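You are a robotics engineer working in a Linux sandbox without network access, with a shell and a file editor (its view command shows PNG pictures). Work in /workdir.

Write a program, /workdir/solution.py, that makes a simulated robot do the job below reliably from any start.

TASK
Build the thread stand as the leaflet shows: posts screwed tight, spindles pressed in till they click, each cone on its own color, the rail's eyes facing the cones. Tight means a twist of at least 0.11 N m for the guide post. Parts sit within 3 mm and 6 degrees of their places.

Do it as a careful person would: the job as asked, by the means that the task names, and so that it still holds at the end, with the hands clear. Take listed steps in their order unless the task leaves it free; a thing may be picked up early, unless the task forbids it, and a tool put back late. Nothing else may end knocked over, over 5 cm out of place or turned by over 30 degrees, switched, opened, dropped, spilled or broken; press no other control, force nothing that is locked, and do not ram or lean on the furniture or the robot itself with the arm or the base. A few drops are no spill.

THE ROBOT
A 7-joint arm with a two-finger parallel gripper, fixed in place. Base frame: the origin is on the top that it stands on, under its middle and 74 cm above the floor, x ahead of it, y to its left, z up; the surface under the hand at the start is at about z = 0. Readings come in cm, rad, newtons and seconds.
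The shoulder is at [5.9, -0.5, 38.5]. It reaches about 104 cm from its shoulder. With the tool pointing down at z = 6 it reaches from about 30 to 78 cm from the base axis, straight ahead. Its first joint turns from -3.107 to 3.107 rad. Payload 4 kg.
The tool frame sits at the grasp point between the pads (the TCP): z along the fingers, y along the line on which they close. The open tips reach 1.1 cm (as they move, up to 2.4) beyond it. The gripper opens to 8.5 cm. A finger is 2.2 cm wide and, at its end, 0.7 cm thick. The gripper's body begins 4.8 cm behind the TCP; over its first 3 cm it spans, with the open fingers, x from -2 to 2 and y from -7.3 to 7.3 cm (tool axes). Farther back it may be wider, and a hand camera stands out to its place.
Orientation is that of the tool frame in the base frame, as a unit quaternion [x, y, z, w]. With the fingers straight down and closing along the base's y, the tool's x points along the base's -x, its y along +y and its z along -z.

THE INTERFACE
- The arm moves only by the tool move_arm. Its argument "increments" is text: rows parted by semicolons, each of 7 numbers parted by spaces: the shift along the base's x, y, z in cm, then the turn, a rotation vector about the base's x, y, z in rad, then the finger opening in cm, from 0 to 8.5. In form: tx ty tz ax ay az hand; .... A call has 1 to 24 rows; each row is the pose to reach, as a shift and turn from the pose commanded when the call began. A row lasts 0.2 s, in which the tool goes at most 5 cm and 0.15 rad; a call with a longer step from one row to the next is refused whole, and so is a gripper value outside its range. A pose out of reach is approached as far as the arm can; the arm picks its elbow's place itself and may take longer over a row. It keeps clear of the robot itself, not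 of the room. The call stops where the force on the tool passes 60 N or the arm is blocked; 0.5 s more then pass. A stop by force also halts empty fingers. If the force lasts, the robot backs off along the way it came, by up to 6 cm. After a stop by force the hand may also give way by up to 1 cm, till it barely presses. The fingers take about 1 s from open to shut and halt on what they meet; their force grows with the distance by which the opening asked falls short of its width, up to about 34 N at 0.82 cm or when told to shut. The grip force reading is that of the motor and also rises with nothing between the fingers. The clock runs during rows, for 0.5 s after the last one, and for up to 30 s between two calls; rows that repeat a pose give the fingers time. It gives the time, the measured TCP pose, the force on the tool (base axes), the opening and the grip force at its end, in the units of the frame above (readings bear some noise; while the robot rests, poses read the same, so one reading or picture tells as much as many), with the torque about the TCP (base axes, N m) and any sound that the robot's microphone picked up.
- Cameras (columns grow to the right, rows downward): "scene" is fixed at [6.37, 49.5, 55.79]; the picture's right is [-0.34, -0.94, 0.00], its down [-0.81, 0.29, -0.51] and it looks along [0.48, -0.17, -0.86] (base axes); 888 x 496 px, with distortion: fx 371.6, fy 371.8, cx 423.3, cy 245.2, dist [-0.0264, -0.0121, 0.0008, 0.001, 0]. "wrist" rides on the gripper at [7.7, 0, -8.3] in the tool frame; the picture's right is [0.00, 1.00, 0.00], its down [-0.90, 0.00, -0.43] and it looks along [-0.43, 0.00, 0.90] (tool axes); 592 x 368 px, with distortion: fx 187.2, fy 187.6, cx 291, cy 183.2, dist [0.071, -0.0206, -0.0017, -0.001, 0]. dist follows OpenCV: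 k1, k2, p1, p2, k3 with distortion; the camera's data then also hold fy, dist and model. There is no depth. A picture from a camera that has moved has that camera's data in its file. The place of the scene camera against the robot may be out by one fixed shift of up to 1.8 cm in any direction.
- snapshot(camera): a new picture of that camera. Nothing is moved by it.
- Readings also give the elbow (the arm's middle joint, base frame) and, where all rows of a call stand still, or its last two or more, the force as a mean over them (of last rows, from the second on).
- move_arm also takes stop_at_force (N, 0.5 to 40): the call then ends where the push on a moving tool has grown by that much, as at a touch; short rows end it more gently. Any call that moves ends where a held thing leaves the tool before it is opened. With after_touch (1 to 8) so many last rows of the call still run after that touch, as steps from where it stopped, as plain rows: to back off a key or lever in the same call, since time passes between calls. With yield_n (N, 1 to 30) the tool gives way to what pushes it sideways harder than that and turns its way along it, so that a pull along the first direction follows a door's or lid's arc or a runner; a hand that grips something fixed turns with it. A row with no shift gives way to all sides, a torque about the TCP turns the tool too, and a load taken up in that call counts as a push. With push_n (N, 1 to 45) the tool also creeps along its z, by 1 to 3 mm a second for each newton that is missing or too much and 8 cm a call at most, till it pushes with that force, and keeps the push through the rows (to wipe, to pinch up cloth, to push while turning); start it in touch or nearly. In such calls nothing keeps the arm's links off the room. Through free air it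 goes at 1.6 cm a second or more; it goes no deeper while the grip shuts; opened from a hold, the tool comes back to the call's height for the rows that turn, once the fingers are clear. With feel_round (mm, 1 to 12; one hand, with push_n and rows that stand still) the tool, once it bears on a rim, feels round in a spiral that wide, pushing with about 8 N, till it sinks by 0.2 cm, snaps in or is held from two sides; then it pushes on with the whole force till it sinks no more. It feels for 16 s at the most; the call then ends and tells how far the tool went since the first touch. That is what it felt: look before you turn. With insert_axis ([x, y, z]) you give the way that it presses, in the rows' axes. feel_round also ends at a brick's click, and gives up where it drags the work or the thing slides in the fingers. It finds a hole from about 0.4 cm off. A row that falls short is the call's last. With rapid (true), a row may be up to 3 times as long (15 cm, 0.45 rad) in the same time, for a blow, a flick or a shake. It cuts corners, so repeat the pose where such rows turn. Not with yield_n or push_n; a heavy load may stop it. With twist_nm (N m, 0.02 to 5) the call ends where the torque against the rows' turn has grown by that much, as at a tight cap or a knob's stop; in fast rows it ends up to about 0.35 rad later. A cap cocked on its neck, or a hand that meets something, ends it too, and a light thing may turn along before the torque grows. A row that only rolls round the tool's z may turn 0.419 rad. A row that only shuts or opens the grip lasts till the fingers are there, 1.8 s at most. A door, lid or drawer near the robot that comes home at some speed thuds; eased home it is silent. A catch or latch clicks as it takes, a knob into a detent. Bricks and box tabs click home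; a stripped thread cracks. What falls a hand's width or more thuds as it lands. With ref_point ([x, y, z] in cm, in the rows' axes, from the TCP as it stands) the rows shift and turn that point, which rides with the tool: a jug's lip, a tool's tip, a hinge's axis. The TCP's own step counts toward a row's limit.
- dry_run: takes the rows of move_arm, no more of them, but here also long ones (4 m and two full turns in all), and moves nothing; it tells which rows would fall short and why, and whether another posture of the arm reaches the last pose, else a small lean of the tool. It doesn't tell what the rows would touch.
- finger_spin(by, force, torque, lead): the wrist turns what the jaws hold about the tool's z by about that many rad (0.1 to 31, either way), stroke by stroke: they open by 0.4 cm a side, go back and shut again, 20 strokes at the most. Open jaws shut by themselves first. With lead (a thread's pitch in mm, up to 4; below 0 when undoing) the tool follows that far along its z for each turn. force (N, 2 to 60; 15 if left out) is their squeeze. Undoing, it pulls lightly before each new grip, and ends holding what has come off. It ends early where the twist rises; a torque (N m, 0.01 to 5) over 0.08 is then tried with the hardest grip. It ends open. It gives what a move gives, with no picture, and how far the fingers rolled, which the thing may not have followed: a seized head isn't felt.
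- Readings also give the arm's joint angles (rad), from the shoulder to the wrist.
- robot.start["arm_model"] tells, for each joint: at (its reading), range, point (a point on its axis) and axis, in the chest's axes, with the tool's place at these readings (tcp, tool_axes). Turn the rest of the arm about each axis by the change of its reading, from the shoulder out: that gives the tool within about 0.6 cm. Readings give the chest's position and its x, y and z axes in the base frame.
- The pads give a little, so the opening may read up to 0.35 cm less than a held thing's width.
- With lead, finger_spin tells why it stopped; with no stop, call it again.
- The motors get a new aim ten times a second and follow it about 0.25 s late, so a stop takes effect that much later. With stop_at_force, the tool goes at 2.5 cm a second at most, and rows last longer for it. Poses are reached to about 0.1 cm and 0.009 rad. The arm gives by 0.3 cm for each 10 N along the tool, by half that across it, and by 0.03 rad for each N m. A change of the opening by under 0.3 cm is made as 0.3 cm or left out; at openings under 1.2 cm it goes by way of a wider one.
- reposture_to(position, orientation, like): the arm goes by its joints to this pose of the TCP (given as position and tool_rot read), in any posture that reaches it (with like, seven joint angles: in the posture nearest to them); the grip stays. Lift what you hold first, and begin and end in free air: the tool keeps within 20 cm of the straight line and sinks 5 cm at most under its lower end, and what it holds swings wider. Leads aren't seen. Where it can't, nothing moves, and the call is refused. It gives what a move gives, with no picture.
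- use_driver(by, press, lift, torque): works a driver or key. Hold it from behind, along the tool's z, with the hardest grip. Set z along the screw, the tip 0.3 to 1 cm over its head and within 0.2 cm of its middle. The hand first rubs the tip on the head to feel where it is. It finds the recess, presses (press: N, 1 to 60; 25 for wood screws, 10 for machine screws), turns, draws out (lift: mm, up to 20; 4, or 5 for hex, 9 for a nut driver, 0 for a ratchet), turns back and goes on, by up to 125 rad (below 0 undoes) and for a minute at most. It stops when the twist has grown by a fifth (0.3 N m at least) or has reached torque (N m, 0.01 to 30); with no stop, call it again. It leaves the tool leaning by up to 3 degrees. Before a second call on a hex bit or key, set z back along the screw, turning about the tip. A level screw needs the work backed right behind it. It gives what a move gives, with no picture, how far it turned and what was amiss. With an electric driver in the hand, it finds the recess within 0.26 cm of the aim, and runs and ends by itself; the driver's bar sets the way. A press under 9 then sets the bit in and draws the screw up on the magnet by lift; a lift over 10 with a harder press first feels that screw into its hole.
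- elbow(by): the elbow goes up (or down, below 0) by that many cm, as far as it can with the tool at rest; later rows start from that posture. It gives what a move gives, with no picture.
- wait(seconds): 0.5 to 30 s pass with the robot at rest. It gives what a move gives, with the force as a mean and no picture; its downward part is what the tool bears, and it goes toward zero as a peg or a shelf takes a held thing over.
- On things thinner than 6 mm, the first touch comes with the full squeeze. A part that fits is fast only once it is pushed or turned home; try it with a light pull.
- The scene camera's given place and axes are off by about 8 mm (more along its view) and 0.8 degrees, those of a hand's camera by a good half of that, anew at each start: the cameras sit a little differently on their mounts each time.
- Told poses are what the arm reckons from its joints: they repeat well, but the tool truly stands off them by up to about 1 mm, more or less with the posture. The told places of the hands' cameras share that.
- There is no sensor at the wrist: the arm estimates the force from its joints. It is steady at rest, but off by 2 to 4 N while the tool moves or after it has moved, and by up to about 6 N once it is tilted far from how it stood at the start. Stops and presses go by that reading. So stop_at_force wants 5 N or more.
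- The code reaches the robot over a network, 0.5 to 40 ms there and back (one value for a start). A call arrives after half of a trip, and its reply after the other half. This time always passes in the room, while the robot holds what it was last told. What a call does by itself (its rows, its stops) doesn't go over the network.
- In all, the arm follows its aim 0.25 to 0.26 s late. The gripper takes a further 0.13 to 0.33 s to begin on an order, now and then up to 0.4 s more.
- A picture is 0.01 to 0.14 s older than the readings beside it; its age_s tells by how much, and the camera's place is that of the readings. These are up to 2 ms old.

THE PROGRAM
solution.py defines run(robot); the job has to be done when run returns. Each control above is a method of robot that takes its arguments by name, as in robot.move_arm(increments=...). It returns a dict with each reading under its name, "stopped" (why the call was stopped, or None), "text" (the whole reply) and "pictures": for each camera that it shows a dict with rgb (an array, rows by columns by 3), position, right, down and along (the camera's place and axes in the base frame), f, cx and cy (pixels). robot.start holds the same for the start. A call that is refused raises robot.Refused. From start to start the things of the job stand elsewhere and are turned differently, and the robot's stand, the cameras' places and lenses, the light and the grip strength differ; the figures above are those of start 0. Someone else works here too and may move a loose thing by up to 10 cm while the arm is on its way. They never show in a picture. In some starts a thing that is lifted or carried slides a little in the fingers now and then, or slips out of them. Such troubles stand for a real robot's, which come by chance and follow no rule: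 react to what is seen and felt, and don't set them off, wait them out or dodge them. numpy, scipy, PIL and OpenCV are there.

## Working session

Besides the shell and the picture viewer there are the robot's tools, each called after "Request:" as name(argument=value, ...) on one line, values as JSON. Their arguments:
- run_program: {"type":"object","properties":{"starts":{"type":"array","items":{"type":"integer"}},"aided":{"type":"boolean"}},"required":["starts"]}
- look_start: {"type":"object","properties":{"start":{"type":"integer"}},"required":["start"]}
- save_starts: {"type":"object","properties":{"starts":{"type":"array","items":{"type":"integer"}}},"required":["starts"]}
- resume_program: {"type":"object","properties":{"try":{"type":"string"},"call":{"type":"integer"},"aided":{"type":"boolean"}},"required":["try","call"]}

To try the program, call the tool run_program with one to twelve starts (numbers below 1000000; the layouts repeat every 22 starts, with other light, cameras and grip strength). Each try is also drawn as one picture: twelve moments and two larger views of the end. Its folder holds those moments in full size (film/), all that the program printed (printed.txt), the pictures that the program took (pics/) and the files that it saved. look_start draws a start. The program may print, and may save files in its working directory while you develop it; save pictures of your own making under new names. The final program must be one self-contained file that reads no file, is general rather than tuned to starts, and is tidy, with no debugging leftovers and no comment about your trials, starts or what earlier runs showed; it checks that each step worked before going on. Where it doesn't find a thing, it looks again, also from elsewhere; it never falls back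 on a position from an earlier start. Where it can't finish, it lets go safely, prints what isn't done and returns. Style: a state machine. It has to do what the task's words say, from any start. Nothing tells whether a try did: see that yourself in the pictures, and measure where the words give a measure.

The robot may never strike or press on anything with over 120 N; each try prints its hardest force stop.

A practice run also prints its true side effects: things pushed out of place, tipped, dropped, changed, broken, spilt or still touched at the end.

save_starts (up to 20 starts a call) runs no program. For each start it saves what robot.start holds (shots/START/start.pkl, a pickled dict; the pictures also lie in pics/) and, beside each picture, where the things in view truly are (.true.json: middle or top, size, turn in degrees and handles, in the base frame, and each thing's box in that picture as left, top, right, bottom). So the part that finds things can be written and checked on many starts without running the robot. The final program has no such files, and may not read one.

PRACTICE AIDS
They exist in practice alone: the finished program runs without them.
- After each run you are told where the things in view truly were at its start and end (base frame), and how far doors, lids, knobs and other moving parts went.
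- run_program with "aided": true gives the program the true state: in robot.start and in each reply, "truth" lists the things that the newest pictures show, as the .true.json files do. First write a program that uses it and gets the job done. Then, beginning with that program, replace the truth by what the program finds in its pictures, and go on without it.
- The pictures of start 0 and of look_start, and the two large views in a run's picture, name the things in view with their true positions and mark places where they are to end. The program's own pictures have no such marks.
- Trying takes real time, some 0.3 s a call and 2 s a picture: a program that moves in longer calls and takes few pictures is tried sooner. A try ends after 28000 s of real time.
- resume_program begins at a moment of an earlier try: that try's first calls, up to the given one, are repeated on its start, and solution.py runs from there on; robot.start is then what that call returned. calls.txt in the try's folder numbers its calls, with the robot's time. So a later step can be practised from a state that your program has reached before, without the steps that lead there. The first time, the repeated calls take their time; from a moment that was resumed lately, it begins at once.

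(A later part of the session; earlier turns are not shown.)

```bash
cd /workdir; cat src/30_vision.py
```

```text
# ---------------------------------------------------------------- pictures

# Mean and spread of log(red/green), log(blue/green) and log(brightness), all relative to the mat.
MATERIALS = {
    "mat": ((0.0, 0.0, -0.03), (0.055, 0.065, 0.24)),
    "wood": ((0.16, -0.28, 0.15), (0.08, 0.09, 0.24)),
    "carpet": ((0.14, -0.10, 0.0), (0.05, 0.06, 0.25)),
    "white": ((0.04, -0.11, 0.42), (0.06, 0.07, 0.16)),
    "pink": ((0.74, 0.32, -0.15), (0.20, 0.13, 0.45)),
    "yellow": ((0.13, -0.82, 0.0), (0.10, 0.22, 0.40)),
    "blue": ((-0.33, 0.33, -0.35), (0.11, 0.12, 0.45)),
    "teal": ((-0.46, -0.03, -0.05), (0.13, 0.08, 0.45)),
    "black": ((0.04, -0.08, -1.0), (0.07, 0.09, 0.32)),
    "brown": ((0.25, -0.27, -0.68), (0.08, 0.09, 0.28)),
    "red": ((0.42, -0.17, -0.05), (0.11, 0.10, 0.30)),
}


def look_up(image, pixels):
    """The image's values at pixel positions of any array shape."""
    rows, columns = pixels[..., 1].round().astype(int), pixels[..., 0].round().astype(int)
    return image[rows.clip(0, image.shape[0] - 1), columns.clip(0, image.shape[1] - 1)]


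class View:
    """One picture with its camera. The mount is the camera's true place relative to the told one."""

    def __init__(self, picture, mount, tool=None, opening=None):
        rgb = picture["rgb"].astype(np.float32)
        self.light, self.size = (rgb / 255) ** 2.2, np.array(rgb.shape[1::-1])
        u, _, vt = np.linalg.svd(np.column_stack([picture["right"], picture["down"], picture["along"]]))
        self.told = Pose(picture["position"], u @ vt)
        self.focal = np.array([picture["f"], picture.get("fy", picture["f"])])
        self.centre = np.array([picture["cx"], picture["cy"]])
        self.distortion = np.array(picture.get("dist", np.zeros(5)))[:4]
        self.tool, self.opening = tool, opening
        logs = np.log(cv2.GaussianBlur(rgb, (0, 0), 0.6) + 10)
        self.colour = np.dstack([logs[..., 0] - logs[..., 1], logs[..., 2] - logs[..., 1], logs.mean(-1)])
        self.shares = {}
        self.remount(mount)

    def remount(self, mount):
        self.pose = self.told.nudged(mount)
        self.hand = self.paint([self.tool(piece) for piece in hand_pieces(self.opening)] if self.tool else [], 2)

    def project(self, points, pose=None):
        """Pixel positions of points, and whether they lie in the picture."""
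        q = (pose or self.pose).local(points).astype(points.dtype)
        x, y = np.moveaxis(q[..., :2] / np.maximum(q[..., 2:], 0.05), -1, 0)
        k1, k2, p1, p2 = self.distortion
        r = np.minimum(x * x + y * y, 3.3)
        gain = 1 + k1 * r + k2 * r * r
        pixels = self.centre + self.focal * np.stack([x * gain + 2 * p1 * x * y + p2 * (r + 2 * x * x),
                                                      y * gain + 2 * p2 * x * y + p1 * (r + 2 * y * y)], -1)
        return pixels, (r < 3.3) & ((pixels > 3) & (pixels < self.size - 4)).all(-1)

    def paint(self, pieces, margin):
        """A mask of the hulls of these point sets."""
        mask = np.zeros(self.size[::-1], np.uint8)
        for piece in pieces:
            ahead = piece[self.pose.local(piece)[:, 2] > 0.3]
            if len(ahead) > 2:
                pixels = self.project(ahead)[0].clip(-3000, 3000)
                cv2.fillConvexPoly(mask, cv2.convexHull(pixels.round().astype(np.int32)), 1)
        return cv2.dilate(mask, np.ones((2 * margin + 1,) * 2, np.uint8)) > 0

    def cover(self, parts):
        """A mask of what the hand and these parts hide."""
        return self.hand | self.paint([part.pose(piece) for part in parts for piece in part.shape.pieces()], 1)

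    def sample(self, image, points, cover=None):
        """The image's values at points, and whether these are in plain sight."""
        pixels, inside = self.project(points)
        return look_up(image, pixels), inside & ~look_up(self.hand if cover is None else cover, pixels)

    def classify(self, mat_colour):
        """Works out each pixel's share of every material."""
        colour = self.colour - np.float32(mat_colour)
        odds = np.array([np.exp(-0.5 * (((colour - np.float32(mean)) / np.float32(spread)) ** 2).sum(-1).clip(0, 60))
                         for mean, spread in MATERIALS.values()])
        self.shares = dict(zip(MATERIALS, odds / (odds.sum(0) + 1e-7)))
        self.shares["red"] = cv2.morphologyEx(self.shares["red"], cv2.MORPH_CLOSE, np.ones((7, 7)))

    def share(self, materials):
        return np.minimum(sum(self.shares[m] for m in materials), 1)

    def find_edges(self, shape, pose, cover, reach, floor=-np.inf):
        """Looks for a shape's edges within reach (pixels) of where the pose puts them.

        Gives the edge points in the shape's frame, the pixels found, their normals, and how many were in sight.
        """
        points, tangents, outs, materials = shape.edges(pose.local(self.pose.p))
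        pixels, keep = self.project(pose(points))
        along = unit(self.project(pose(points + 0.01 * unit(tangents)))[0] - pixels)
        normals = along[:, ::-1] * [1, -1]
        normals *= np.sign(((self.project(pose(points + 0.01 * outs))[0] - pixels) * normals).sum(-1))[:, None]
        steps = np.arange(-reach - 2, reach + 2.01, 0.25)
        lines = pixels[:, None] + steps[:, None] * normals[:, None]
        keep &= ~look_up(cover, lines[:, np.abs(steps) <= 2]).any(-1) & (pose(points)[:, 2] > floor)
        if not keep.any():
            return points[keep], pixels[keep], normals[keep], 0
        points, pixels, normals, materials, lines = (a[keep] for a in (points, pixels, normals, materials, lines))
        profiles = cv2.remap(self.light, lines.astype(np.float32), None, cv2.INTER_LINEAR, borderMode=cv2.BORDER_REPLICATE)
        slope = np.linalg.norm(gaussian_filter1d(profiles, 3, axis=1, order=1, mode="nearest"), axis=-1)
        slope *= 460 / (profiles.mean((1, 2))[:, None] + 0.01) ** 0.55
        weight = np.ones_like(slope)
        for material in set(materials) & set(self.shares):
            rows = materials == material
            share = look_up(self.shares[material], lines[rows])
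            weight[rows] = (-14 * gaussian_filter1d(share, 5, axis=1, order=1, mode="nearest")).clip(0.03, 1)
        weight *= (np.abs(steps) <= reach) * np.exp(-0.5 * (steps / reach) ** 2) * ~look_up(cover, lines)
        peak = np.zeros_like(slope, bool)
        peak[:, 1:-1] = (slope[:, 1:-1] >= slope[:, :-2]) & (slope[:, 1:-1] > slope[:, 2:])
        merit = slope * weight * peak
        rows, best = np.arange(len(points)), merit.argmax(1).clip(1, len(steps) - 2)
        before, top, after = (slope[rows, best + k] for k in (-1, 0, 1))
        offset = steps[best] + 0.125 * ((before - after) / (before - 2 * top + after - 1e-9)).clip(-1, 1)
        found = (top > 4) & (merit[rows, best] > 1.2)
        return points[found], (pixels + offset[:, None] * normals)[found], normals[found], len(points)


class Freedom:
    """The ways a pose may be off: spreads of shift and turn along the axes of a frame, about its origin."""

    def __init__(self, frame, spreads):
        self.frame, self.spreads = frame, np.array(spreads, float)

    def apply(self, pose, amounts):
        return self.frame.nudged(amounts * self.spreads) @ self.frame.inverse() @ pose


def fit_edges(shape, pose, freedom, views, covers, reaches=(5, 3, 2), floor=-np.inf):
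    """The pose that lays a shape's edges on the pictures', and the share of edges in sight that it meets."""
    amounts, met = np.zeros(6), 0.0
    for reach in reaches:
        found = [view.find_edges(shape, freedom.apply(pose, amounts), cover, reach, floor)
                 for view, cover in zip(views, covers)]

        def misses(trial):
            moved = freedom.apply(pose, trial)
            return np.concatenate([((view.project(moved(points))[0] - pixels) * normals).sum(-1)
                                   for view, (points, pixels, normals, _) in zip(views, found)])

        counts = [len(f[0]) for f in found]
        if sum(counts) < 8:
            return pose, 0.0
        trust = np.repeat([100 / max(n, 25) for n in counts], counts)
        for _ in range(5):
            miss = misses(amounts)
            slopes = np.column_stack([(misses(amounts + 0.01 * e) - miss) / 0.01 for e in np.eye(6)])
            weights = trust / (1 + (miss / (0.25 * reach)) ** 2)
            amounts = amounts - np.linalg.solve(slopes.T @ (weights[:, None] * slopes) + np.eye(6),
                                                slopes.T @ (weights * miss) + amounts)
        met = (np.abs(misses(amounts)) < 0.8).sum() / sum(f[3] for f in found)
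    return freedom.apply(pose, amounts), met


def likeness(shape, origins, axes, views, covers, floor=-np.inf):
    """For many poses of a part: how well each patch shows its material, less what shows of it where it should not.

    Also gives how much of the part is in sight, summed over the views.
    """
    origins, axes = np.float32(origins)[:, None], np.float32(axes)[:, None]
    h, r, turn, out, rise, area = np.float32(shape.patches.T)
    low, high = shape.body
    stations = np.float32(np.r_[np.linspace(low + 0.3, high - 0.3, 6), low, high])
    widths = np.float32(shape.radius(np.clip(stations, low + 0.01, high - 0.01)))[:, None]
    hit, weight, stray, margin = np.zeros((4, len(origins)))
    for view, cover in zip(views, covers):
        eye, own = np.float32(view.pose.p), view.share(shape.colours)
        across = unit(np.cross(axes, eye - origins))
        radial = np.cos(turn)[:, None] * np.cross(across, axes) + np.sin(turn)[:, None] * across
        points = origins + h[:, None] * axes + r[:, None] * radial
        facing = ((out[:, None] * radial + rise[:, None] * axes) * unit(eye - points)).sum(-1)
        facing = area * (facing - 0.15).clip(0) * (points[..., 2] > floor)
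        facing /= facing.sum(-1, keepdims=True) + 1e-6
        for material in set(shape.patch_materials):
            which = shape.patch_materials == material
            values, seen = view.sample(own if material == "any" else view.shares[material], points[:, which], cover)
            seen = seen * facing[:, which]
            if material == "any":
                stray, margin = stray + (values * seen).sum(-1), margin + seen.sum(-1)
            else:
                hit, weight = hit + (values * seen).sum(-1), weight + seen.sum(-1)
        middles = origins + stations[:, None] * axes
        gaps = 0.2 + 0.01 * np.linalg.norm(eye - middles, axis=-1, keepdims=True)
        to_eye = unit(eye - middles)
        beyond = np.cross(across, to_eye) * (widths * np.abs((to_eye * axes).sum(-1, keepdims=True)) + gaps)
        ends = (middles + beyond * np.float32([[0]] * 6 + [[1], [-1]]))[:, 6:]
        sides = [(middles + side * (widths + gaps) * across)[:, :6] for side in (-1, 1)]
        values, seen = view.sample(own, np.hstack([*sides, ends]), cover)
        seen = seen * np.r_[[0.05] * 12, 0.2, 0.2] * (middles[:, [*range(6), *range(8)], 2] > floor)
        stray, margin = stray + (values * seen).sum(-1), margin + seen.sum(-1)
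    return hit / (weight + 0.1) - stray / (margin + 0.05), weight


def improve_likeness(shape, pose, freedom, views, covers, floor=-np.inf):
    """The pose of best likeness nearby, by drawing poses ever closer round the best ones."""
    draws = np.random.default_rng(0)
    mean, spread = np.zeros(6), np.ones(6)
    origin, axis = freedom.frame.local(pose.p), pose.axis @ freedom.frame.R
    for _ in range(6):
        amounts = np.vstack([mean, mean + spread * draws.standard_normal((250, 6))])
        steps = amounts * freedom.spreads
        turns = Rotation.from_rotvec(steps[:, 3:])
        merit = likeness(shape, freedom.frame(turns.apply(origin) + steps[:, :3]), turns.apply(axis) @ freedom.frame.R.T,
                         views, covers, floor)[0] - 0.01 * (amounts ** 2).sum(-1)
        best = amounts[np.argsort(-merit)[:20]]
        mean, spread = best.mean(0), best.std(0) + 0.03
    return freedom.apply(pose, mean)


def floor_plan(views, images, frame, half, step):
    """What the views agree on over a level rectangle (rows along its x), NaN where none sees it."""
    xs, ys = (np.arange(-h, h + 1e-6, step) for h in half)
    points = frame(grid(xs, ys, [0])).reshape(len(xs), len(ys), 3)
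    layers = []
    for view, image in zip(views, images):
        values, seen = view.sample(image, points)
        layers.append(np.where(seen[..., None], values.reshape(*seen.shape, -1), np.nan))
    return np.ma.median(np.ma.masked_invalid(layers), axis=0).filled(np.nan).astype(np.float32)


def match_pattern(plan, frame, pattern, corner, step, yaws):
    """The pose at which a pattern, whose first cell lies at corner, best matches a square floor plan."""
    pivot, best = (len(plan) - 1) / 2, (frame, 0.0)
    for yaw in yaws:
        turned = cv2.warpAffine(plan, cv2.getRotationMatrix2D((pivot, pivot), -yaw / DEG, 1), plan.shape[1::-1],
                                borderMode=cv2.BORDER_REPLICATE)
        _, alike, _, (column, row) = cv2.minMaxLoc(cv2.matchTemplate(turned, pattern, cv2.TM_CCOEFF_NORMED))
        if alike > best[1]:
            offset = (np.array([row, column]) - pivot) * step - corner
            best = frame @ level([0, 0, 0], yaw) @ Pose([*offset, 0]), alike
    return best


def search_base(views, middle, radius):
    """The base's likeliest pose within a radius, by its pattern of colours, and how alike it is."""
    step, frame = 0.5, level(at_height(middle, BASE_TOP))
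    plan = floor_plan(views, [view.colour[..., :2] for view in views], frame, [radius + 18] * 2, step)
    if np.isnan(plan).all():
        return frame, 0.0
    plan = np.where(np.isnan(plan), np.nanmedian(plan, (0, 1)), plan)
    xs, ys = (np.arange(m - h - 1, m + h + 1.01, step) for m, h in zip(BOARD_MIDDLE, BOARD_HALF))
    cells = grid(xs, ys)
    pattern = np.zeros((len(cells), 2), np.float32)
    pattern[(np.abs(cells - BOARD_MIDDLE) < BOARD_HALF).all(-1)] = MATERIALS["wood"][0][:2]
    for colour, centre in RINGS.items():
        rho = np.linalg.norm(cells - centre, axis=-1)
        pattern[(rho > RING_RADII[0]) & (rho < RING_RADII[1])] = MATERIALS[colour][0][:2]
    pattern = cv2.GaussianBlur(pattern.reshape(len(xs), len(ys), 2), (0, 0), 0.8)
    return match_pattern(plan, frame, pattern, cells[0], step, np.arange(0, 360, 4) * DEG)


def search_mat(views, middle):
    """The mat's pose, with its y toward the robot, and how alike it is."""
    step, frame = 0.5, level(at_height(middle, MAT_TOP))
    plan = floor_plan(views, [view.share(["mat"]) for view in views], frame, [62, 62], step)
    xs, ys = (np.arange(-h - 3, h + 3.01, step) for h in MAT_HALF)
    cells = grid(xs, ys)
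    pattern = (np.abs(cells) < MAT_HALF).all(-1).reshape(len(xs), len(ys)).astype(np.float32)
    plan = np.nan_to_num(plan[..., 0], nan=0.3)
    rough = match_pattern(plan, frame, pattern, cells[0], step, np.arange(0, 180, 4) * DEG)[0]
    mat, alike = match_pattern(plan, frame, pattern, cells[0], step, rough.yaw + np.arange(-3, 3.1, 0.5) * DEG)
    return level(mat.p, mat.yaw + (np.pi if mat.local([0, 0, 0])[1] < 0 else 0)), alike


def search_bank(views, mat):
    """How far the table is seen to be clear on the robot's side of the mat."""
    depth, length = 16, MAT_HALF[0] + 12
    frame = mat @ Pose([0, MAT_HALF[1] + 1 + depth / 2, -MAT_TOP])
    plan = floor_plan(views, [view.share(["wood", "red"]) for view in views], frame, [length, depth / 2], 1.0)
    blocked = ~(cv2.blur(np.nan_to_num(plan[..., 0]), (1, 3)) > 0.4)
    blocked[:, -1] = True
    return Bank(mat, np.arange(-length, length + 0.5), minimum_filter1d(blocked.argmax(1), 9))


def calibrate(views, base):
    """The wrist camera's mount and the base's pose that agree best in all views, and the usual miss in pixels."""
    spreads = np.array([0.5, 0.5, 0.5, 0.01, 0.01, 0.01, 2, 2, 0.03, 0.1])
    x = np.zeros(10)

    def base_at(y):
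        return base.nudged(np.r_[y[6:9] * spreads[6:9], 0, 0, y[9] * spreads[9]])

    for reach in (12, 8, 5, 3, 2, 2):
        found = [view.find_edges(BOARD, base_at(x), view.hand, reach) for view in views]

        def misses(y):
            return np.concatenate([((view.project(base_at(y)(points), view.told.nudged(y[:6] * spreads[:6]))[0] - pixels)
                                    * normals).sum(-1) for view, (points, pixels, normals, _) in zip(views, found)] + [0.3 * y])

        x = least_squares(misses, x, loss="cauchy", f_scale=0.2 * reach, max_nfev=12).x
        for view in views:
            view.remount(x[:6] * spreads[:6])
    return x[:6] * spreads[:6], base_at(x), np.median(np.abs(misses(x)))
```

```bash
cd /workdir; cat src/40_scene.py src/50_arm.py
```

```text
# ---------------------------------------------------------------- what is known of the table

FOUND = 0.42  # the least figure of measure() at which a part counts as seen
UNKNOWN_TOP = 21.0  # until the table is surveyed, the hand stays over this height


class Part:
    def __init__(self, name, shape):
        self.name, self.shape = name, shape
        self.pose = None  # None while its place is unknown
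        self.seat = None  # set once it is in its place

    def distance(self, points):
        return self.shape.distance(self.pose.local(points))

    @property
    def middle(self):
        return self.pose(UP * self.shape.length / 2)

    @property
    def upright(self):
        return self.pose.axis[2] > np.cos(12 * DEG)


def along(origin, axis):
    """A pose with this z axis whose x is level."""
    x = unit(np.cross(UP, axis)) if abs(axis[2]) < 0.999 else unit(np.cross([0, 1, 0], axis))
    return Pose(origin, np.column_stack([x, np.cross(axis, x), axis]))


class Scene:
    def __init__(self):
        self.mount = np.zeros(6)
        self.mat_colour = None
        self.base = self.mat = self.bank = None
        self.holders, self.surveyed = [], False
        self.posts = [Part("guide post", POST) for _ in STUDS]
        self.spindles = [Part("spindle", SPINDLE) for _ in RINGS]
        self.cones = {colour: Part(colour + " cone", cone_shape(colour)) for colour in RINGS}
        self.cushion, self.rail = Part("pincushion", CUSHION), Part("rail", RAIL)
        self.parts = [*self.cones.values(), self.rail, *self.posts, *self.spindles, self.cushion]

    def others(self, *but):
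        return [part for part in self.parts if part.pose and part not in but]

    def board(self):
        return Block.between(self.base, [*(BOARD_MIDDLE - BOARD_HALF), -BASE_TOP], [*(BOARD_MIDDLE + BOARD_HALF), 0])

    def slabs(self):
        """The flat things that parts may rest on, with the heights of their tops."""
        mat = Block.between(self.mat, [*-MAT_HALF, -5], [*MAT_HALF, 0])
        return [(mat, MAT_TOP), *((holder, HOLDER_TOP) for holder in self.holders), (self.board(), BASE_TOP)]

    def ground(self, points):
        """The height of what lies under points."""
        low = np.asarray(points) * [1, 1, 0] + 0.5 * UP
        return np.max([np.where(slab.distance(low) < 0, top, 0.0) for slab, top in self.slabs()], 0)

    def clearance(self, points, radii, but=(), floors=1.0):
        """The least gap between balls and all that is known; gaps to the flat things count floors times."""
        if not self.surveyed:
            return (points[..., 2] - radii - UNKNOWN_TOP).min(-1)
        flat = [Block(Pose([0, 0, 0]), [UP], [0]), *(slab for slab, _ in self.slabs()),
                Block.between(self.base, [*np.subtract(BRASS_RING, 2.4), -1], [*np.add(BRASS_RING, 2.4), BRASS_HEIGHT]),
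                *(Block.between(self.base, [x - 0.3, y - 0.3, -1], [x + 0.3, y + 0.3, STUD_HEIGHT]) for x, y in STUDS)]
        gaps = [(solid.distance(points) - radii).min(-1) * floors for solid in flat]
        gaps += [(solid.distance(points) - radii).min(-1) for solid in [self.bank, *self.others(*but)]]
        return np.min(gaps, 0)

    def learn_colour(self, views):
        """Takes the mat's colour from just round the base."""
        rim = self.base(grid(np.arange(-14, 21), [-7, -6, 11, 12], [MAT_TOP - BASE_TOP]))
        seen = [view.sample(view.colour, rim) for view in views]
        self.mat_colour = np.median(np.vstack([values[ok] for values, ok in seen]), 0)

    def classify(self, view):
        """Sorts a picture's pixels by material, allowing for its exposure."""
        frame, half = (self.mat, MAT_HALF) if self.mat else (self.base.shifted((MAT_TOP - BASE_TOP) * UP), [30, 16])
        values, ok = view.sample(view.colour, frame(grid(np.arange(-half[0], half[0]), np.arange(-half[1], half[1]), [0])))
        ok &= (np.abs(values - self.mat_colour) < [0.08, 0.08, 0.6]).all(-1)
        view.classify([*self.mat_colour[:2], np.median(values[ok, 2]) if ok.sum() > 40 else self.mat_colour[2]])

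    def add_holder(self, parts):
        """A holder lies under parts that stand in a row."""
        feet = np.array([part.pose.p for part in parts if part.pose and part.upright and part.pose.p[2] < 2])
        if len(feet) > 1:
            first, last = max(((a, b) for a in feet for b in feet), key=lambda ab: np.linalg.norm(ab[0] - ab[1]))
            self.holders.append(Block.between(level(at_height(first, 0), bearing(last - first)),
                                              [-2.2, -1.9, 0], [np.linalg.norm(last - first) + 2.2, 1.9, HOLDER_TOP]))

    def sunk_to(self, pose):
        """The height under which a part at this pose is out of sight."""
        return self.ground(pose.p) + 0.05 if pose.axis[2] > 0.9 else -np.inf

    def lying(self, shape, centres, ways):
        """Origins and axes of a part that lies over these points, headed these ways."""
        radii = [RAIL.half[1]] * 2 if shape is RAIL else {SPINDLE: (0.8, 0.55), CUSHION: (2.19, 2.19)}.get(
            shape, shape.radius(np.array([0.25, 0.75]) * shape.length))
        low, high = (centres * [1, 1, 0] + k * shape.length * ways for k in (-0.25, 0.25))
        low, high = (p + (self.ground(p) + r)[:, None] * UP for p, r in zip((low, high), radii))
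        return (low + high) / 2 - shape.length / 2 * unit(high - low), unit(high - low)

    def resting_poses(self, shape, centres, lying):
        """Origins and axes of a part that stands or lies with its middle over these points."""
        if not lying:
            return centres + self.ground(centres)[:, None] * UP, np.tile(UP, (len(centres), 1))
        ways = np.array([heading(a) for a in np.arange(0, 360, 7.5 if shape.length > 10 else 15) * DEG])
        return self.lying(shape, np.repeat(centres, len(ways), 0), np.tile(ways, (len(centres), 1)))

    def search(self, part, views, near=None, radius=np.inf):
        """Looks for a part anywhere on the table, or near a point; sets its pose and tells whether it is found."""
        shape, part.pose = part.shape, None
        covers = [view.cover(self.others(part)) for view in views]
        cells = self.mat(grid(np.arange(-60, 60, 0.5), np.arange(-21, 32, 0.5), [0])) * [1, 1, 0]
        if near is not None:
            cells = cells[np.linalg.norm((cells - near)[:, :2], axis=-1) < radius]
        cells = cells[self.bank.distance(cells + 2 * UP) > -2]
        shares, guesses = [view.share(shape.colours) for view in views], []
        for lying in ([True] if shape is RAIL else [False, True]):
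            rise = shape.radius(np.array(shape.length / 2)) if lying else shape.length / 2
            middles = cells + (self.ground(cells) + rise)[:, None] * UP
            seen = [view.sample(share, middles, cover) for view, share, cover in zip(views, shares, covers)]
            votes = sum(values * ok for values, ok in seen) / (sum(ok for _, ok in seen) + 0.3)
            centres = cells[np.argsort(-votes)[:min((votes > 0.3).sum(), 400 if lying else 3000)]]
            if len(centres):
                origins, axes = self.resting_poses(shape, centres, lying)
                alike, sight = likeness(shape, origins, axes, views, covers)
                alike, middles = alike * (sight > 0.4), origins + axes * shape.length / 2
                for _ in range(4):
                    i = np.argmax(alike)
                    guesses.append((alike[i], along(origins[i], axes[i])))
                    alike[(np.linalg.norm(middles - middles[i], axis=-1) < 3) & (axes @ axes[i] > 0.5)] = -1
        results = []
        for _, part.pose in [guess for guess in guesses if guess[0] > max(g[0] for g in guesses) - 0.25]:
            results.append((self.measure(part, views, rough=True), part.pose))
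        quality, part.pose = max(results, key=lambda result: result[0], default=(0, None))
        if quality < FOUND:
            part.pose = None
        return part.pose is not None

    def at_rest(self, part, pose):
        """The pose of plain rest that a pose is close to, or None."""
        shape, ground = part.shape, float(self.ground(pose.p))
        if pose.axis[2] > np.cos(7 * DEG):
            sunk = {POST: 1.4 * (ground == HOLDER_TOP), SPINDLE: 1.3 * (ground > MAT_TOP)}.get(shape, 0)
            rest = Pose(at_height(pose(UP * shape.length / 2), ground - sunk))
            return rest if abs(rest.p[2] - pose.p[2]) < (1.2 if shape is POST else 0.8) else None
        origin, axis = self.lying(shape, pose(UP * shape.length / 2)[None], unit(pose.axis * [1, 1, 0])[None])
        rest = Pose(origin[0], swing(pose.axis, axis[0]) @ pose.R)
        return rest if angle_between(rest.axis, pose.axis) < 6 * DEG and abs(rest.p[2] - pose.p[2]) < 0.7 else None

    def measure(self, part, views, rough=False):
        """Refines a part's pose, and gives a figure from 0 to 1 for how well the pictures bear it out."""
        shape, upright, results = part.shape, part.upright, []
        covers, floor = [view.cover(self.others(part)) for view in views], self.sunk_to(part.pose)

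        def freedom(shift, height, lean, turn):
            frame = level(pose(UP * shape.length / 2), bearing(pose.axis))
            return Freedom(frame, [shift, shift, height, lean, lean, 0 if upright else turn])

        for askew in ((0, 1) if rough else (0,)):
            pose = part.pose
            if rough:
                pose = improve_likeness(shape, pose, freedom(0.8, 0.6 * askew, 0.07 * askew, 0.15), views, covers, floor)
                pose = fit_edges(shape, pose, freedom(0.5, 0.5 * askew, 0.05 * askew, 0.1), views, covers, (9, 6, 4), floor)[0]
            rest = self.at_rest(part, pose)
            pose, lean = rest or pose, 0.03 if rest is None else 0.01 if shape in (POST, SPINDLE) or not upright else 0.002
            pose, met = fit_edges(shape, pose, freedom(0.5, 0.05 if rest else 0.3, lean, 0.08), views, covers, floor=floor)
            alike, sight = likeness(shape, pose.p[None], pose.axis[None], views, covers, floor)
            quality = (2 * alike[0] + met) / 3 * min(sight[0] / 0.3, 1) if alike[0] > 0.2 else 0.0
            results.append((quality - 0.05 * (rest is None), pose))
        quality, pose = max(results, key=lambda result: result[0])
        part.pose = self.find_eyes(pose, views) if shape is RAIL and rough else pose
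        return quality

    def measure_held(self, part, tool, view):
        """Refines the pose of a part in the fingers, where it can only have slid or swung along the pads."""
        shape, covers, results = part.shape, [view.hand], []
        for far in (False, True):
            pose = part.pose
            if far:
                wide = Freedom(tool, [0.8, 0.02, 1.0, 0, 0.15, 0])
                pose = fit_edges(shape, improve_likeness(shape, pose, wide, [view], covers), wide, [view], covers, (9, 6))[0]
            pose, met = fit_edges(shape, pose, Freedom(tool, [0.15, 0.04, 0.25, 0.004, 0.03, 0.004]), [view], covers)
            alike = likeness(shape, pose.p[None], pose.axis[None], [view], covers)[0][0]
            results.append(((alike + met) / 2 - 0.03 * far, pose))
        quality, part.pose = max(results, key=lambda result: result[0])
        return quality

    def is_missing(self, part, view):
        """Whether a picture has a good sight of a part's place and does not show it there."""
        alike, sight = likeness(part.shape, part.pose.p[None], part.pose.axis[None], [view],
                                [view.cover(self.others(part))], self.sunk_to(part.pose))
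        return sight[0] > 0.5 and alike[0] < 0.12 and np.linalg.norm(part.middle - view.pose.p) < 50

    def track_base(self, views):
        """Measures the base anew, with what is seated on it; tells whether it is seen."""
        covers = [view.cover(self.others()) for view in views]
        for moved in (False, True):
            guess = search_base(views, self.base.p, 16)[0] if moved else self.base
            guess = Pose(at_height(guess.p, self.base.p[2]), guess.R)
            if moved:
                covers = [view.hand for view in views]
            base, met = fit_edges(BOARD, guess, Freedom(guess, [0.5, 0.5, 0, 0, 0, 0.03]), views, covers,
                                  (9, 5, 3, 2) if moved else (5, 3, 2))
            if met > (0.3 if moved else 0.5):
                for part in self.parts:
                    if part.seat and part.pose:
                        part.pose = base @ self.base.inverse() @ part.pose
                self.base = base
                return True
        return False

    @staticmethod
    def find_eyes(pose, views):
        """The rail's pose with its x on the side where the brass eyes are."""
        def brassiness(trial):
            wire = np.vstack([circle(2.45, h, 0, 0.65, 12)[0] for h in RAIL.eyes])[:, [0, 2, 1]]
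            beside = wire + 4.1 * UP * np.where(wire[:, 2:] < RAIL.length / 2, 1, -1)
            total = 0.0
            for view in views:
                warm = cv2.blur(view.colour[..., 0] - view.colour[..., 1], (3, 3))
                (on, ok), (off, ok_too) = (view.sample(warm, trial(points)) for points in (wire, beside))
                total += ((on - off) * ok * ok_too).sum()
            return total
        return max((pose, pose @ level([0, 0, 0], np.pi)), key=brassiness)


# ---------------------------------------------------------------- the arm

DOWN = np.diag([1.0, -1.0, -1.0])  # the tool with its fingers down and its x along the base's x
CAMERA = np.array([7.7, 0.0, -8.3])  # in the tool's frame
WRIST_TO_TCP, WRIST_REACH = 30.95, 72.3
WIDE_OPEN = 8.5


class Setback(Exception):
    """Something did not go as planned; the job backs off and takes stock."""


class Slip(Setback):
    """The held part has left the fingers."""


def tool_at(point, yaw, pitch=0.0):
    """A tool pose whose x is headed along yaw and whose fingers are pitched that way."""
    return Pose(point, rot(yaw * UP) @ DOWN @ rot([0, pitch, 0]))


def tilt_of(tool):
    return angle_between(tool.axis, -UP)


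class Arm:
    def __init__(self, robot, scene):
        self.robot, self.scene = robot, scene
        self.held = self.grip = None  # the part in the fingers, and its pose in the tool's frame
        self.held_width = 0.0
        self.opening = WIDE_OPEN
        self.note(robot.start)
        points = np.array(robot.start["arm_model"]["point"]) + robot.start["chest position"]
        self.shoulder = at_height(points[0], points[1][2])

    def note(self, reply):
        """Takes in a call's readings."""
        self.reply = reply
        self.tool = Pose(reply["position"], Rotation.from_quat(reply["tool_rot"]).as_matrix())
        self.width = reply["grip_width"]
        if self.held:
            if "left the tool" in (reply["stopped"] or "") or self.width < 0.6 * self.held_width:
                self.held.pose, part, self.held = self.tool @ self.grip, self.held, None
                raise Slip(f"the {part.name} slipped out of the fingers")
            self.held.pose = self.tool @ self.grip
        return reply

    def span(self, tool):
        """From the shoulder to the wrist."""
        return tool.p - WRIST_TO_TCP * tool.axis - self.shoulder

    def roll(self, tool):
        """About how far the last joint is turned at a pose."""
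        return wrap(bearing((swing(tool.axis, -UP) @ tool.R)[:, 0]) - bearing(self.span(tool)))

    def reaches(self, tool):
        return 30 < np.linalg.norm(self.span(tool)) < WRIST_REACH and abs(self.roll(tool)) < 168 * DEG

    def coordinates(self, tool):
        """Position, heading and lean of a pose; a straight line in them keeps the last joint in its range."""
        roll = self.roll(tool)
        if tool is self.tool:
            last = self.reply["joint angles"][6]
            roll = last + wrap(roll - last)
        yaw = bearing(self.span(tool)) + roll
        return np.r_[tool.p, yaw, (rot(-yaw * UP) @ rotvec(swing(-UP, tool.axis)))[:2]]

    def line(self, stops, step):
        """Poses along straight lines through coordinates, drawn in where they would be out of reach."""
        poses = []
        for a, b in zip(stops, stops[1:]):
            count = np.ceil(max(np.linalg.norm((b - a)[:3]) / step, np.linalg.norm((b - a)[3:]) / 0.1, 1e-3))
            for c in np.linspace(a, b, int(count) + 1)[1:]:
                tool = Pose(c[:3], rot(c[3] * UP) @ rot([c[4], c[5], 0]) @ DOWN)
                span = self.span(tool)
                excess = np.hypot(*span[:2]) - np.sqrt(max(WRIST_REACH ** 2 - span[2] ** 2, 0))
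                poses.append(tool.shifted(-max(excess, 0) * unit(span * [1, 1, 0])))
        return poses

    def clearance(self, tools, opening, load=None, but=(), floors=1.0):
        """The gap that the hand keeps at each pose; load is (shape, grip) of a part in it."""
        balls = hand_balls(opening)
        if load:
            own = load[0].balls()
            balls = np.vstack([balls, np.c_[load[1](own[:, :3]), own[:, 3]]])
        return self.scene.clearance(np.array([tool(balls[:, :3]) for tool in tools]), balls[:, 3], but, floors)

    def gaps(self, tools, opening=None):
        """Clearances of the hand as it is now, with what it holds."""
        if self.held:
            return self.clearance(tools, self.width, (self.held.shape, self.grip), [self.held])
        return self.clearance(tools, opening or self.opening)

    def rows(self, tools, start):
        return ";".join(" ".join(f"{value:.4f}" for value in (*(tool.p - start.p), *rotvec(tool.R @ start.R.T), self.opening))
                        for tool in tools)

    def follow(self, tools, **options):
        """Moves through poses a row apart; tells whether it was stopped on the way."""
        start = self.tool
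        for i in range(0, len(tools), 24):
            if self.note(self.robot.move_arm(increments=self.rows(tools[i:i + 24], start), **options))["stopped"]:
                return True
            start = tools[i:i + 24][-1]
        return False

    def can_follow(self, tools):
        """Asks the robot whether it could go through these poses."""
        picked = [tools[i] for i in np.unique(np.linspace(0, len(tools) - 1, 24).round().astype(int))]
        try:
            return "fall short" not in self.robot.dry_run(increments=self.rows(picked, self.tool))["text"]
        except self.robot.Refused:
            return False

    def route(self, goal, opening):
        """The lowest way to a pose, up, over and down, that keeps clear of everything; None if there is none."""
        start, end = self.coordinates(self.tool), self.coordinates(goal)
        margin = min(1.5, *(self.gaps([self.tool, goal], opening) - 0.15))
        step = 2.5 if self.held else 3.5
        for height in [None, *np.arange(max(start[2], end[2]), 44, 2.5)]:
            a, b = (np.r_[c[:2], height or c[2], c[3:]] for c in (start, end))
            for turns in ([], [np.r_[a[:3], b[3:]]], [np.r_[b[:3], a[3:]]]):
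                stops = [start, a, *turns, b, end]
                stops = [c for c, last in zip(stops, [None, *stops]) if last is None or np.abs(c - last).max() > 1e-6]
                if len(stops) == 1:
                    return [goal]
                if self.gaps(self.line(stops, 1.2), opening).min() > margin:
                    tools = self.line(stops, step)
                    if self.can_follow(tools):
                        return tools
        return None

    def travel(self, goal, opening=None):
        """Goes to a pose through free air."""
        opening = 0.0 if self.held else opening or self.opening
        if abs(opening - self.opening) > 0.3 and self.gaps([self.tool], opening)[0] > 0.3:
            self.set_fingers(opening)
        tools = self.route(goal, self.opening)
        if tools is None:
            raise Setback("there is no free way for the hand")
        if self.follow(tools + tools[-1:]) or np.linalg.norm(self.tool.p - goal.p) > 0.8:
            raise Setback("the arm was stopped on its way")
        if abs(opening - self.opening) > 0.3:
            self.set_fingers(opening)

    def go_straight(self, goal, step=1.0, **options):
        """Goes straight to a pose nearby; tells whether it was stopped on the way."""
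        shift, turn = goal.p - self.tool.p, rotvec(goal.R @ self.tool.R.T)
        count = int(max(np.linalg.norm(shift) / step, np.linalg.norm(turn) / 0.06)) + 1
        return self.follow([Pose(self.tool.p + t * shift, rot(t * turn) @ self.tool.R)
                            for t in np.linspace(0, 1, count + 1)[1:]], **options)

    def shift(self, by, step=1.0, **options):
        return self.go_straight(self.tool.shifted(by), step, **options)

    def settle(self, point, offset=(0, 0, 0)):
        """Brings a point of the tool's frame to a point in the room, as exactly as the arm can."""
        for _ in range(4):
            miss = point - self.tool(offset)
            if np.linalg.norm(miss * [1, 1, 0.4]) < 0.045:
                break
            self.shift(miss)

    def back_out(self, way, most=14.0):
        """Moves the way given until the hand and its load are in free air."""
        lengths = np.arange(0.5, most, 0.5)
        tools = [self.tool.shifted(way * length) for length in lengths]
        gaps = np.where([np.linalg.norm(self.span(tool)) < WRIST_REACH + 0.5 for tool in tools], self.gaps(tools), -9)
        self.shift(way * lengths[np.argmax(np.minimum(gaps, 1.7))], step=1.2)

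    def set_fingers(self, opening):
        self.opening = float(np.clip(opening, 0, WIDE_OPEN))
        self.follow([self.tool] * 2)

    def let_go(self, by=1.4):
        self.held = None
        self.set_fingers(self.width + by)

    def look(self):
        """A picture from the wrist camera."""
        picture = self.robot.snapshot(camera="wrist")["pictures"]["wrist"]
        view = View(picture, self.scene.mount, self.tool, self.width)
        if self.scene.mat_colour is not None:
            self.scene.classify(view)
        return view

    def viewpoint(self, target, distance, roll, pitch):
        """The tool pose that has the target ahead of the fingers in the picture, from this distance."""
        tool = tool_at([0, 0, 0], bearing(target - self.shoulder) + roll, pitch)
        return tool.shifted(target - tool(CAMERA + distance * np.array([-0.21, 0, 0.98])))

    def look_at(self, target, distance, roll=None, pitch=0.0, unlike=()):
        """Takes a picture of a point from a free place, near the angles asked and unlike the views given."""
        roll = np.clip(self.roll(self.tool), -2, 2) if roll is None else roll
        choices = []
        for more, turn, lean in grid([0, 4, 9], np.arange(-135, 136, 22.5) * DEG, np.arange(-24, 37, 12) * DEG):
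            tool = self.viewpoint(target, distance + more, turn, lean)
            if self.reaches(tool) and all(angle_between(tool(CAMERA) - target, v.pose.p - target) > 0.4 for v in unlike):
                choices.append((more / 10 + abs(turn - roll) / 2 + 2 * abs(lean - pitch), tool))
        for _, tool in sorted(choices, key=lambda choice: choice[0])[:40]:
            if self.gaps([tool], WIDE_OPEN)[0] > 2 and self.route(tool, self.opening):
                self.travel(tool, WIDE_OPEN)
                return self.look()
        raise Setback("there is no place to look from")
```

```bash
cd /workdir; cat src/60_plan.py
```

```text
# ---------------------------------------------------------------- choosing grips and places

MOST_TILT = 52 * DEG  # of the tool from straight down


class Seat:
    """A part's place on the base. Heights are those of the part's lower end over the base's top."""

    def __init__(self, name, parts, place, home, entry):
        self.name, self.parts, self.place = name, parts, place
        self.home, self.entry = home, entry  # when it is home, and where it first can touch
        self.shape = parts[0].shape
        self.part, self.tries = None, 0


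def seats_of(scene):
    """The seats in the leaflet's order."""
    return [*(Seat("a guide post screwed onto its stud", scene.posts, stud, 0.4, STUD_HEIGHT) for stud in STUDS),
            *(Seat(f"a spindle pressed into the {colour} ring", scene.spindles, place, -1.2, 0.0)
              for colour, place in RINGS.items()),
            *(Seat(f"the {colour} cone on its spindle", [scene.cones[colour]], place, 0.0, 7.05)
              for colour, place in RINGS.items()),
            Seat("the pincushion in the brass ring", [scene.cushion], BRASS_RING, 0.0, BRASS_HEIGHT),
            Seat("the rail on the posts' pins", [scene.rail], (0.0, STUDS[0][1]), 14.5, POST.length)]


def rail_at(underside, eyes):
    """The level rail with the middle of its underside at a point and its eyes headed that way."""
    x = heading(eyes)
    pose = Pose([0, 0, 0], np.column_stack([x, UP, np.cross(x, UP)]))
    return pose.shifted(underside - pose([0, -RAIL.half[1], RAIL.length / 2]))


def turned_over(rail):
    """The rail's pose as it reads from its other end; it looks the same either way."""
    return rail @ Pose(RAIL.length * UP, DOWN)


class Plan:
    """Where to grip a part and where to take it."""

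    def __init__(self, pick, grip, width, goal=None, seated=False):
        self.pick, self.grip, self.width = pick, grip, width  # grip: the part's pose in the tool's frame
        self.goal, self.seated = goal, seated  # the part's pose at the end; none where it stays in place

    @property
    def opening(self):
        return self.width + 1.8


class Planner:
    def __init__(self, arm):
        self.arm, self.scene = arm, arm.scene

    def grips(self, part):
        """Yields (cost, tool pose in the part's frame, width) for all the ways to hold a part."""
        shape = part.shape
        if shape is RAIL:
            flat = abs(part.pose.R[2, 1]) > 0.6
            for offset, turn in grid([2.7, 5.0], np.arange(0, 360, 90) * DEG):
                if (abs(np.sin(turn)) > 0.5) == flat:
                    for way in (-1, 1):
                        pose = Pose(UP * shape.length / 2, rot(turn * UP) @ DOWN @ rot([0, way * np.pi / 2, 0]))
                        yield offset / 3, pose @ Pose([-offset, 0, 0]), 2 * RAIL.half[0 if flat else 1]
            return
        heights = {POST: (12.8, 10, 7.5), SPINDLE: (5.95, 5.0), CUSHION: (3.25, 2.5, 1.6)}.get(shape, (6.3, 4.7))
        pitches = (0, 10, 20, 28, 36, 44) if part.upright else (42, 50, 66, 90, 114, 135)
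        for rank, height in enumerate(heights):
            width = 2 * (shape.r.max() if shape is CUSHION else shape.radius(height - 1.5 * (shape.r.max() > 2)))
            for pitch in {sign * p for p in pitches for sign in (-1, 1)}:
                for turn in np.arange(0, 360, 15) * DEG:
                    yield 0.5 * rank + abs(pitch) / 15, tool_at(height * UP, turn, pitch * DEG), width

    def picks(self, part):
        """Yields the plans to pick a part up that are in reach and clear, the easiest first, with their costs."""
        arm, choices = self.arm, []
        for cost, hold, width in self.grips(part):
            for lean in ((0, -6, 6, -12, 12) if part.shape is RAIL else (0,)):
                pick = part.pose @ level([0, 0, 0], lean * DEG) @ hold
                if tilt_of(pick) < MOST_TILT and arm.reaches(pick) and arm.reaches(pick.shifted(2 * UP)):
                    choices.append((cost + abs(lean) / 6 + 3 * abs(pick.R[2, 1]) + (arm.roll(pick) / 2.2) ** 4
                                    + 0.1 * abs(arm.roll(pick) - arm.roll(arm.tool)), len(choices), hold, pick, width))
        for cost, _, hold, pick, width in sorted(choices):
            lift = self.lift_off_ground(part, pick, width)
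            if lift is None:
                continue
            plan = Plan(pick @ Pose(lift), (hold @ Pose(lift)).inverse(), width)
            way_in = [plan.pick.shifted(-back * plan.pick.axis) for back in (0, 1.5, 3, 5, 7)]
            gap = min(arm.clearance(way_in, plan.opening, but=[part], floors=10).min(),
                      arm.clearance(way_in[:1], width, but=[part], floors=10)[0])
            if gap > 0.3:
                yield cost + 2 * max(1.3 - gap, 0), plan

    def lift_off_ground(self, part, pick, width):
        """The shift, in the tool's frame, that keeps the fingertips off the ground and still on a lying part."""
        if part.upright:
            return np.zeros(3)
        axis = part.pose.axis @ pick.R
        away = -unit((UP - axis[2] * axis) * [1, 0, 1])
        tips = grid([-1.1, 1.1], [-width / 2 - 0.7, width / 2 + 0.7], [fingertip(width)])
        short = (self.scene.ground(pick(tips)) + 0.17 - pick(tips)[:, 2]).max()
        lift = max(short, 0) / max((pick.R @ away)[2], 0.2)
        return lift * away if (-tips @ away).max() - lift > 0.25 else None

    def best_place(self, part, plan, goals, entry):
        """The (cost, goal) at which a part can best be lowered by entry with this grip; None if at none."""
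        arm, choices = self.arm, []
        for cost, goal in goals:
            tool = goal @ plan.grip.inverse()
            if tilt_of(tool) < MOST_TILT and arm.reaches(tool) and arm.reaches(tool.shifted((entry + 2) * UP)):
                roll = arm.roll(tool)
                choices.append((cost + (roll / 2.2) ** 4 + 0.15 * abs(roll - arm.roll(plan.pick)), len(choices), goal, tool))
        best = None
        for cost, _, goal, tool in sorted(choices)[:30]:
            if best and cost >= best[0]:
                break
            ways = [tool.shifted(h * UP) for h in np.arange(0, entry + 3, 1.5)] + [tool.shifted(-h * tool.axis) for h in (2, 4, 6)]
            gap = arm.clearance(ways, plan.width + 1.2, but=[part], floors=10).min()
            if gap > 0.3 and (best is None or cost + 2 * max(2 - gap, 0) < best[0]):
                best = cost + 2 * max(2 - gap, 0), goal
        return best

    def seat_goals(self, seat):
        point = self.scene.base([*seat.place, seat.home])
        if seat.shape is RAIL:
            goal = rail_at(point, self.scene.base.yaw - np.pi / 2)
            return [(0, goal), (0, turned_over(goal))]
        return [(0, level(point, yaw)) for yaw in np.arange(0, 360, 15) * DEG]

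    def free_goals(self, part, lying):
        """Poses on the roomiest spot of the mat at which a part can be gripped afresh."""
        scene, arm = self.scene, self.arm
        spots = scene.mat(grid(np.arange(-38, 39, 2), np.arange(-12, 13, 2), [0]))
        room = np.min([solid.distance(spots + 0.5 * UP) for solid in [scene.board(), *scene.holders, *scene.others(part)]], 0)
        far = np.linalg.norm((spots - arm.shoulder)[:, :2], axis=-1)
        merit = np.minimum(room, 11) - (far - 60).clip(0) * 0.4 - 0.03 * np.linalg.norm(spots - part.middle, axis=-1)
        goals = []
        for rank in range(3):
            spot = spots[np.argmax(merit)]
            merit[np.linalg.norm(spots - spot, axis=-1) < 5] = -np.inf
            for yaw in np.arange(0, 360, 15) * DEG:
                goal = level(spot, yaw)
                if lying:
                    origin, axis = scene.lying(part.shape, spot[None], heading(yaw)[None])
                    level_now = rot(wrap(yaw - bearing(part.pose.axis)) * UP) @ part.pose.R
                    goal = Pose(origin[0], swing(level_now[:, 2], axis[0]) @ level_now)
                balls = part.shape.balls()
                if scene.clearance(goal(balls[:, :3]) + 0.3 * UP, balls[:, 3], [part], 10) > 1.5:
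                    goals.append((rank, goal))
        return goals

    def pair(self, part, goals, entry, seated):
        """The best plan that takes a part to one of the goals, with its cost; None if there is none."""
        best, tried = None, 0
        for cost, plan in self.picks(part):
            if not any(tilt_of(goal @ plan.grip.inverse()) < MOST_TILT for _, goal in goals):
                continue
            place, tried = self.best_place(part, plan, goals, entry), tried + 1
            if place and (best is None or cost + place[0] < best[0]):
                plan.goal, plan.seated = place[1], seated
                best = cost + place[0], plan
            if tried > (12 if best else 80):
                break
        return best

    def in_place(self, part):
        """A plan to grip a part from straight above where it stands; None if there is none."""
        plans = [(cost, plan) for cost, plan in self.picks(part) if tilt_of(plan.pick) < 5 * DEG]
        return min(plans, key=lambda choice: choice[0])[1] if plans else None

    def to_seat(self, part, seat):
        return self.pair(part, self.seat_goals(seat), seat.entry - seat.home, True)

    def to_free_spot(self, part, seat):
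        """A plan that stands a part up, or else lays it where it can be picked up for its seat."""
        if part.shape not in (POST, SPINDLE, RAIL):
            found = self.pair(part, self.free_goals(part, False), 0, False)
            if found or part.upright:
                return found
        goals, now = [], part.pose
        for cost, part.pose in self.free_goals(part, True)[::2]:
            onward = self.seat_goals(seat)[:2]
            for ease, plan in self.picks(part):
                if any(tilt_of(goal @ plan.grip.inverse()) < MOST_TILT for _, goal in onward):
                    goals.append((cost + ease, part.pose))
                    break
        part.pose = now
        return self.pair(part, goals, 0, False) if goals else None
```

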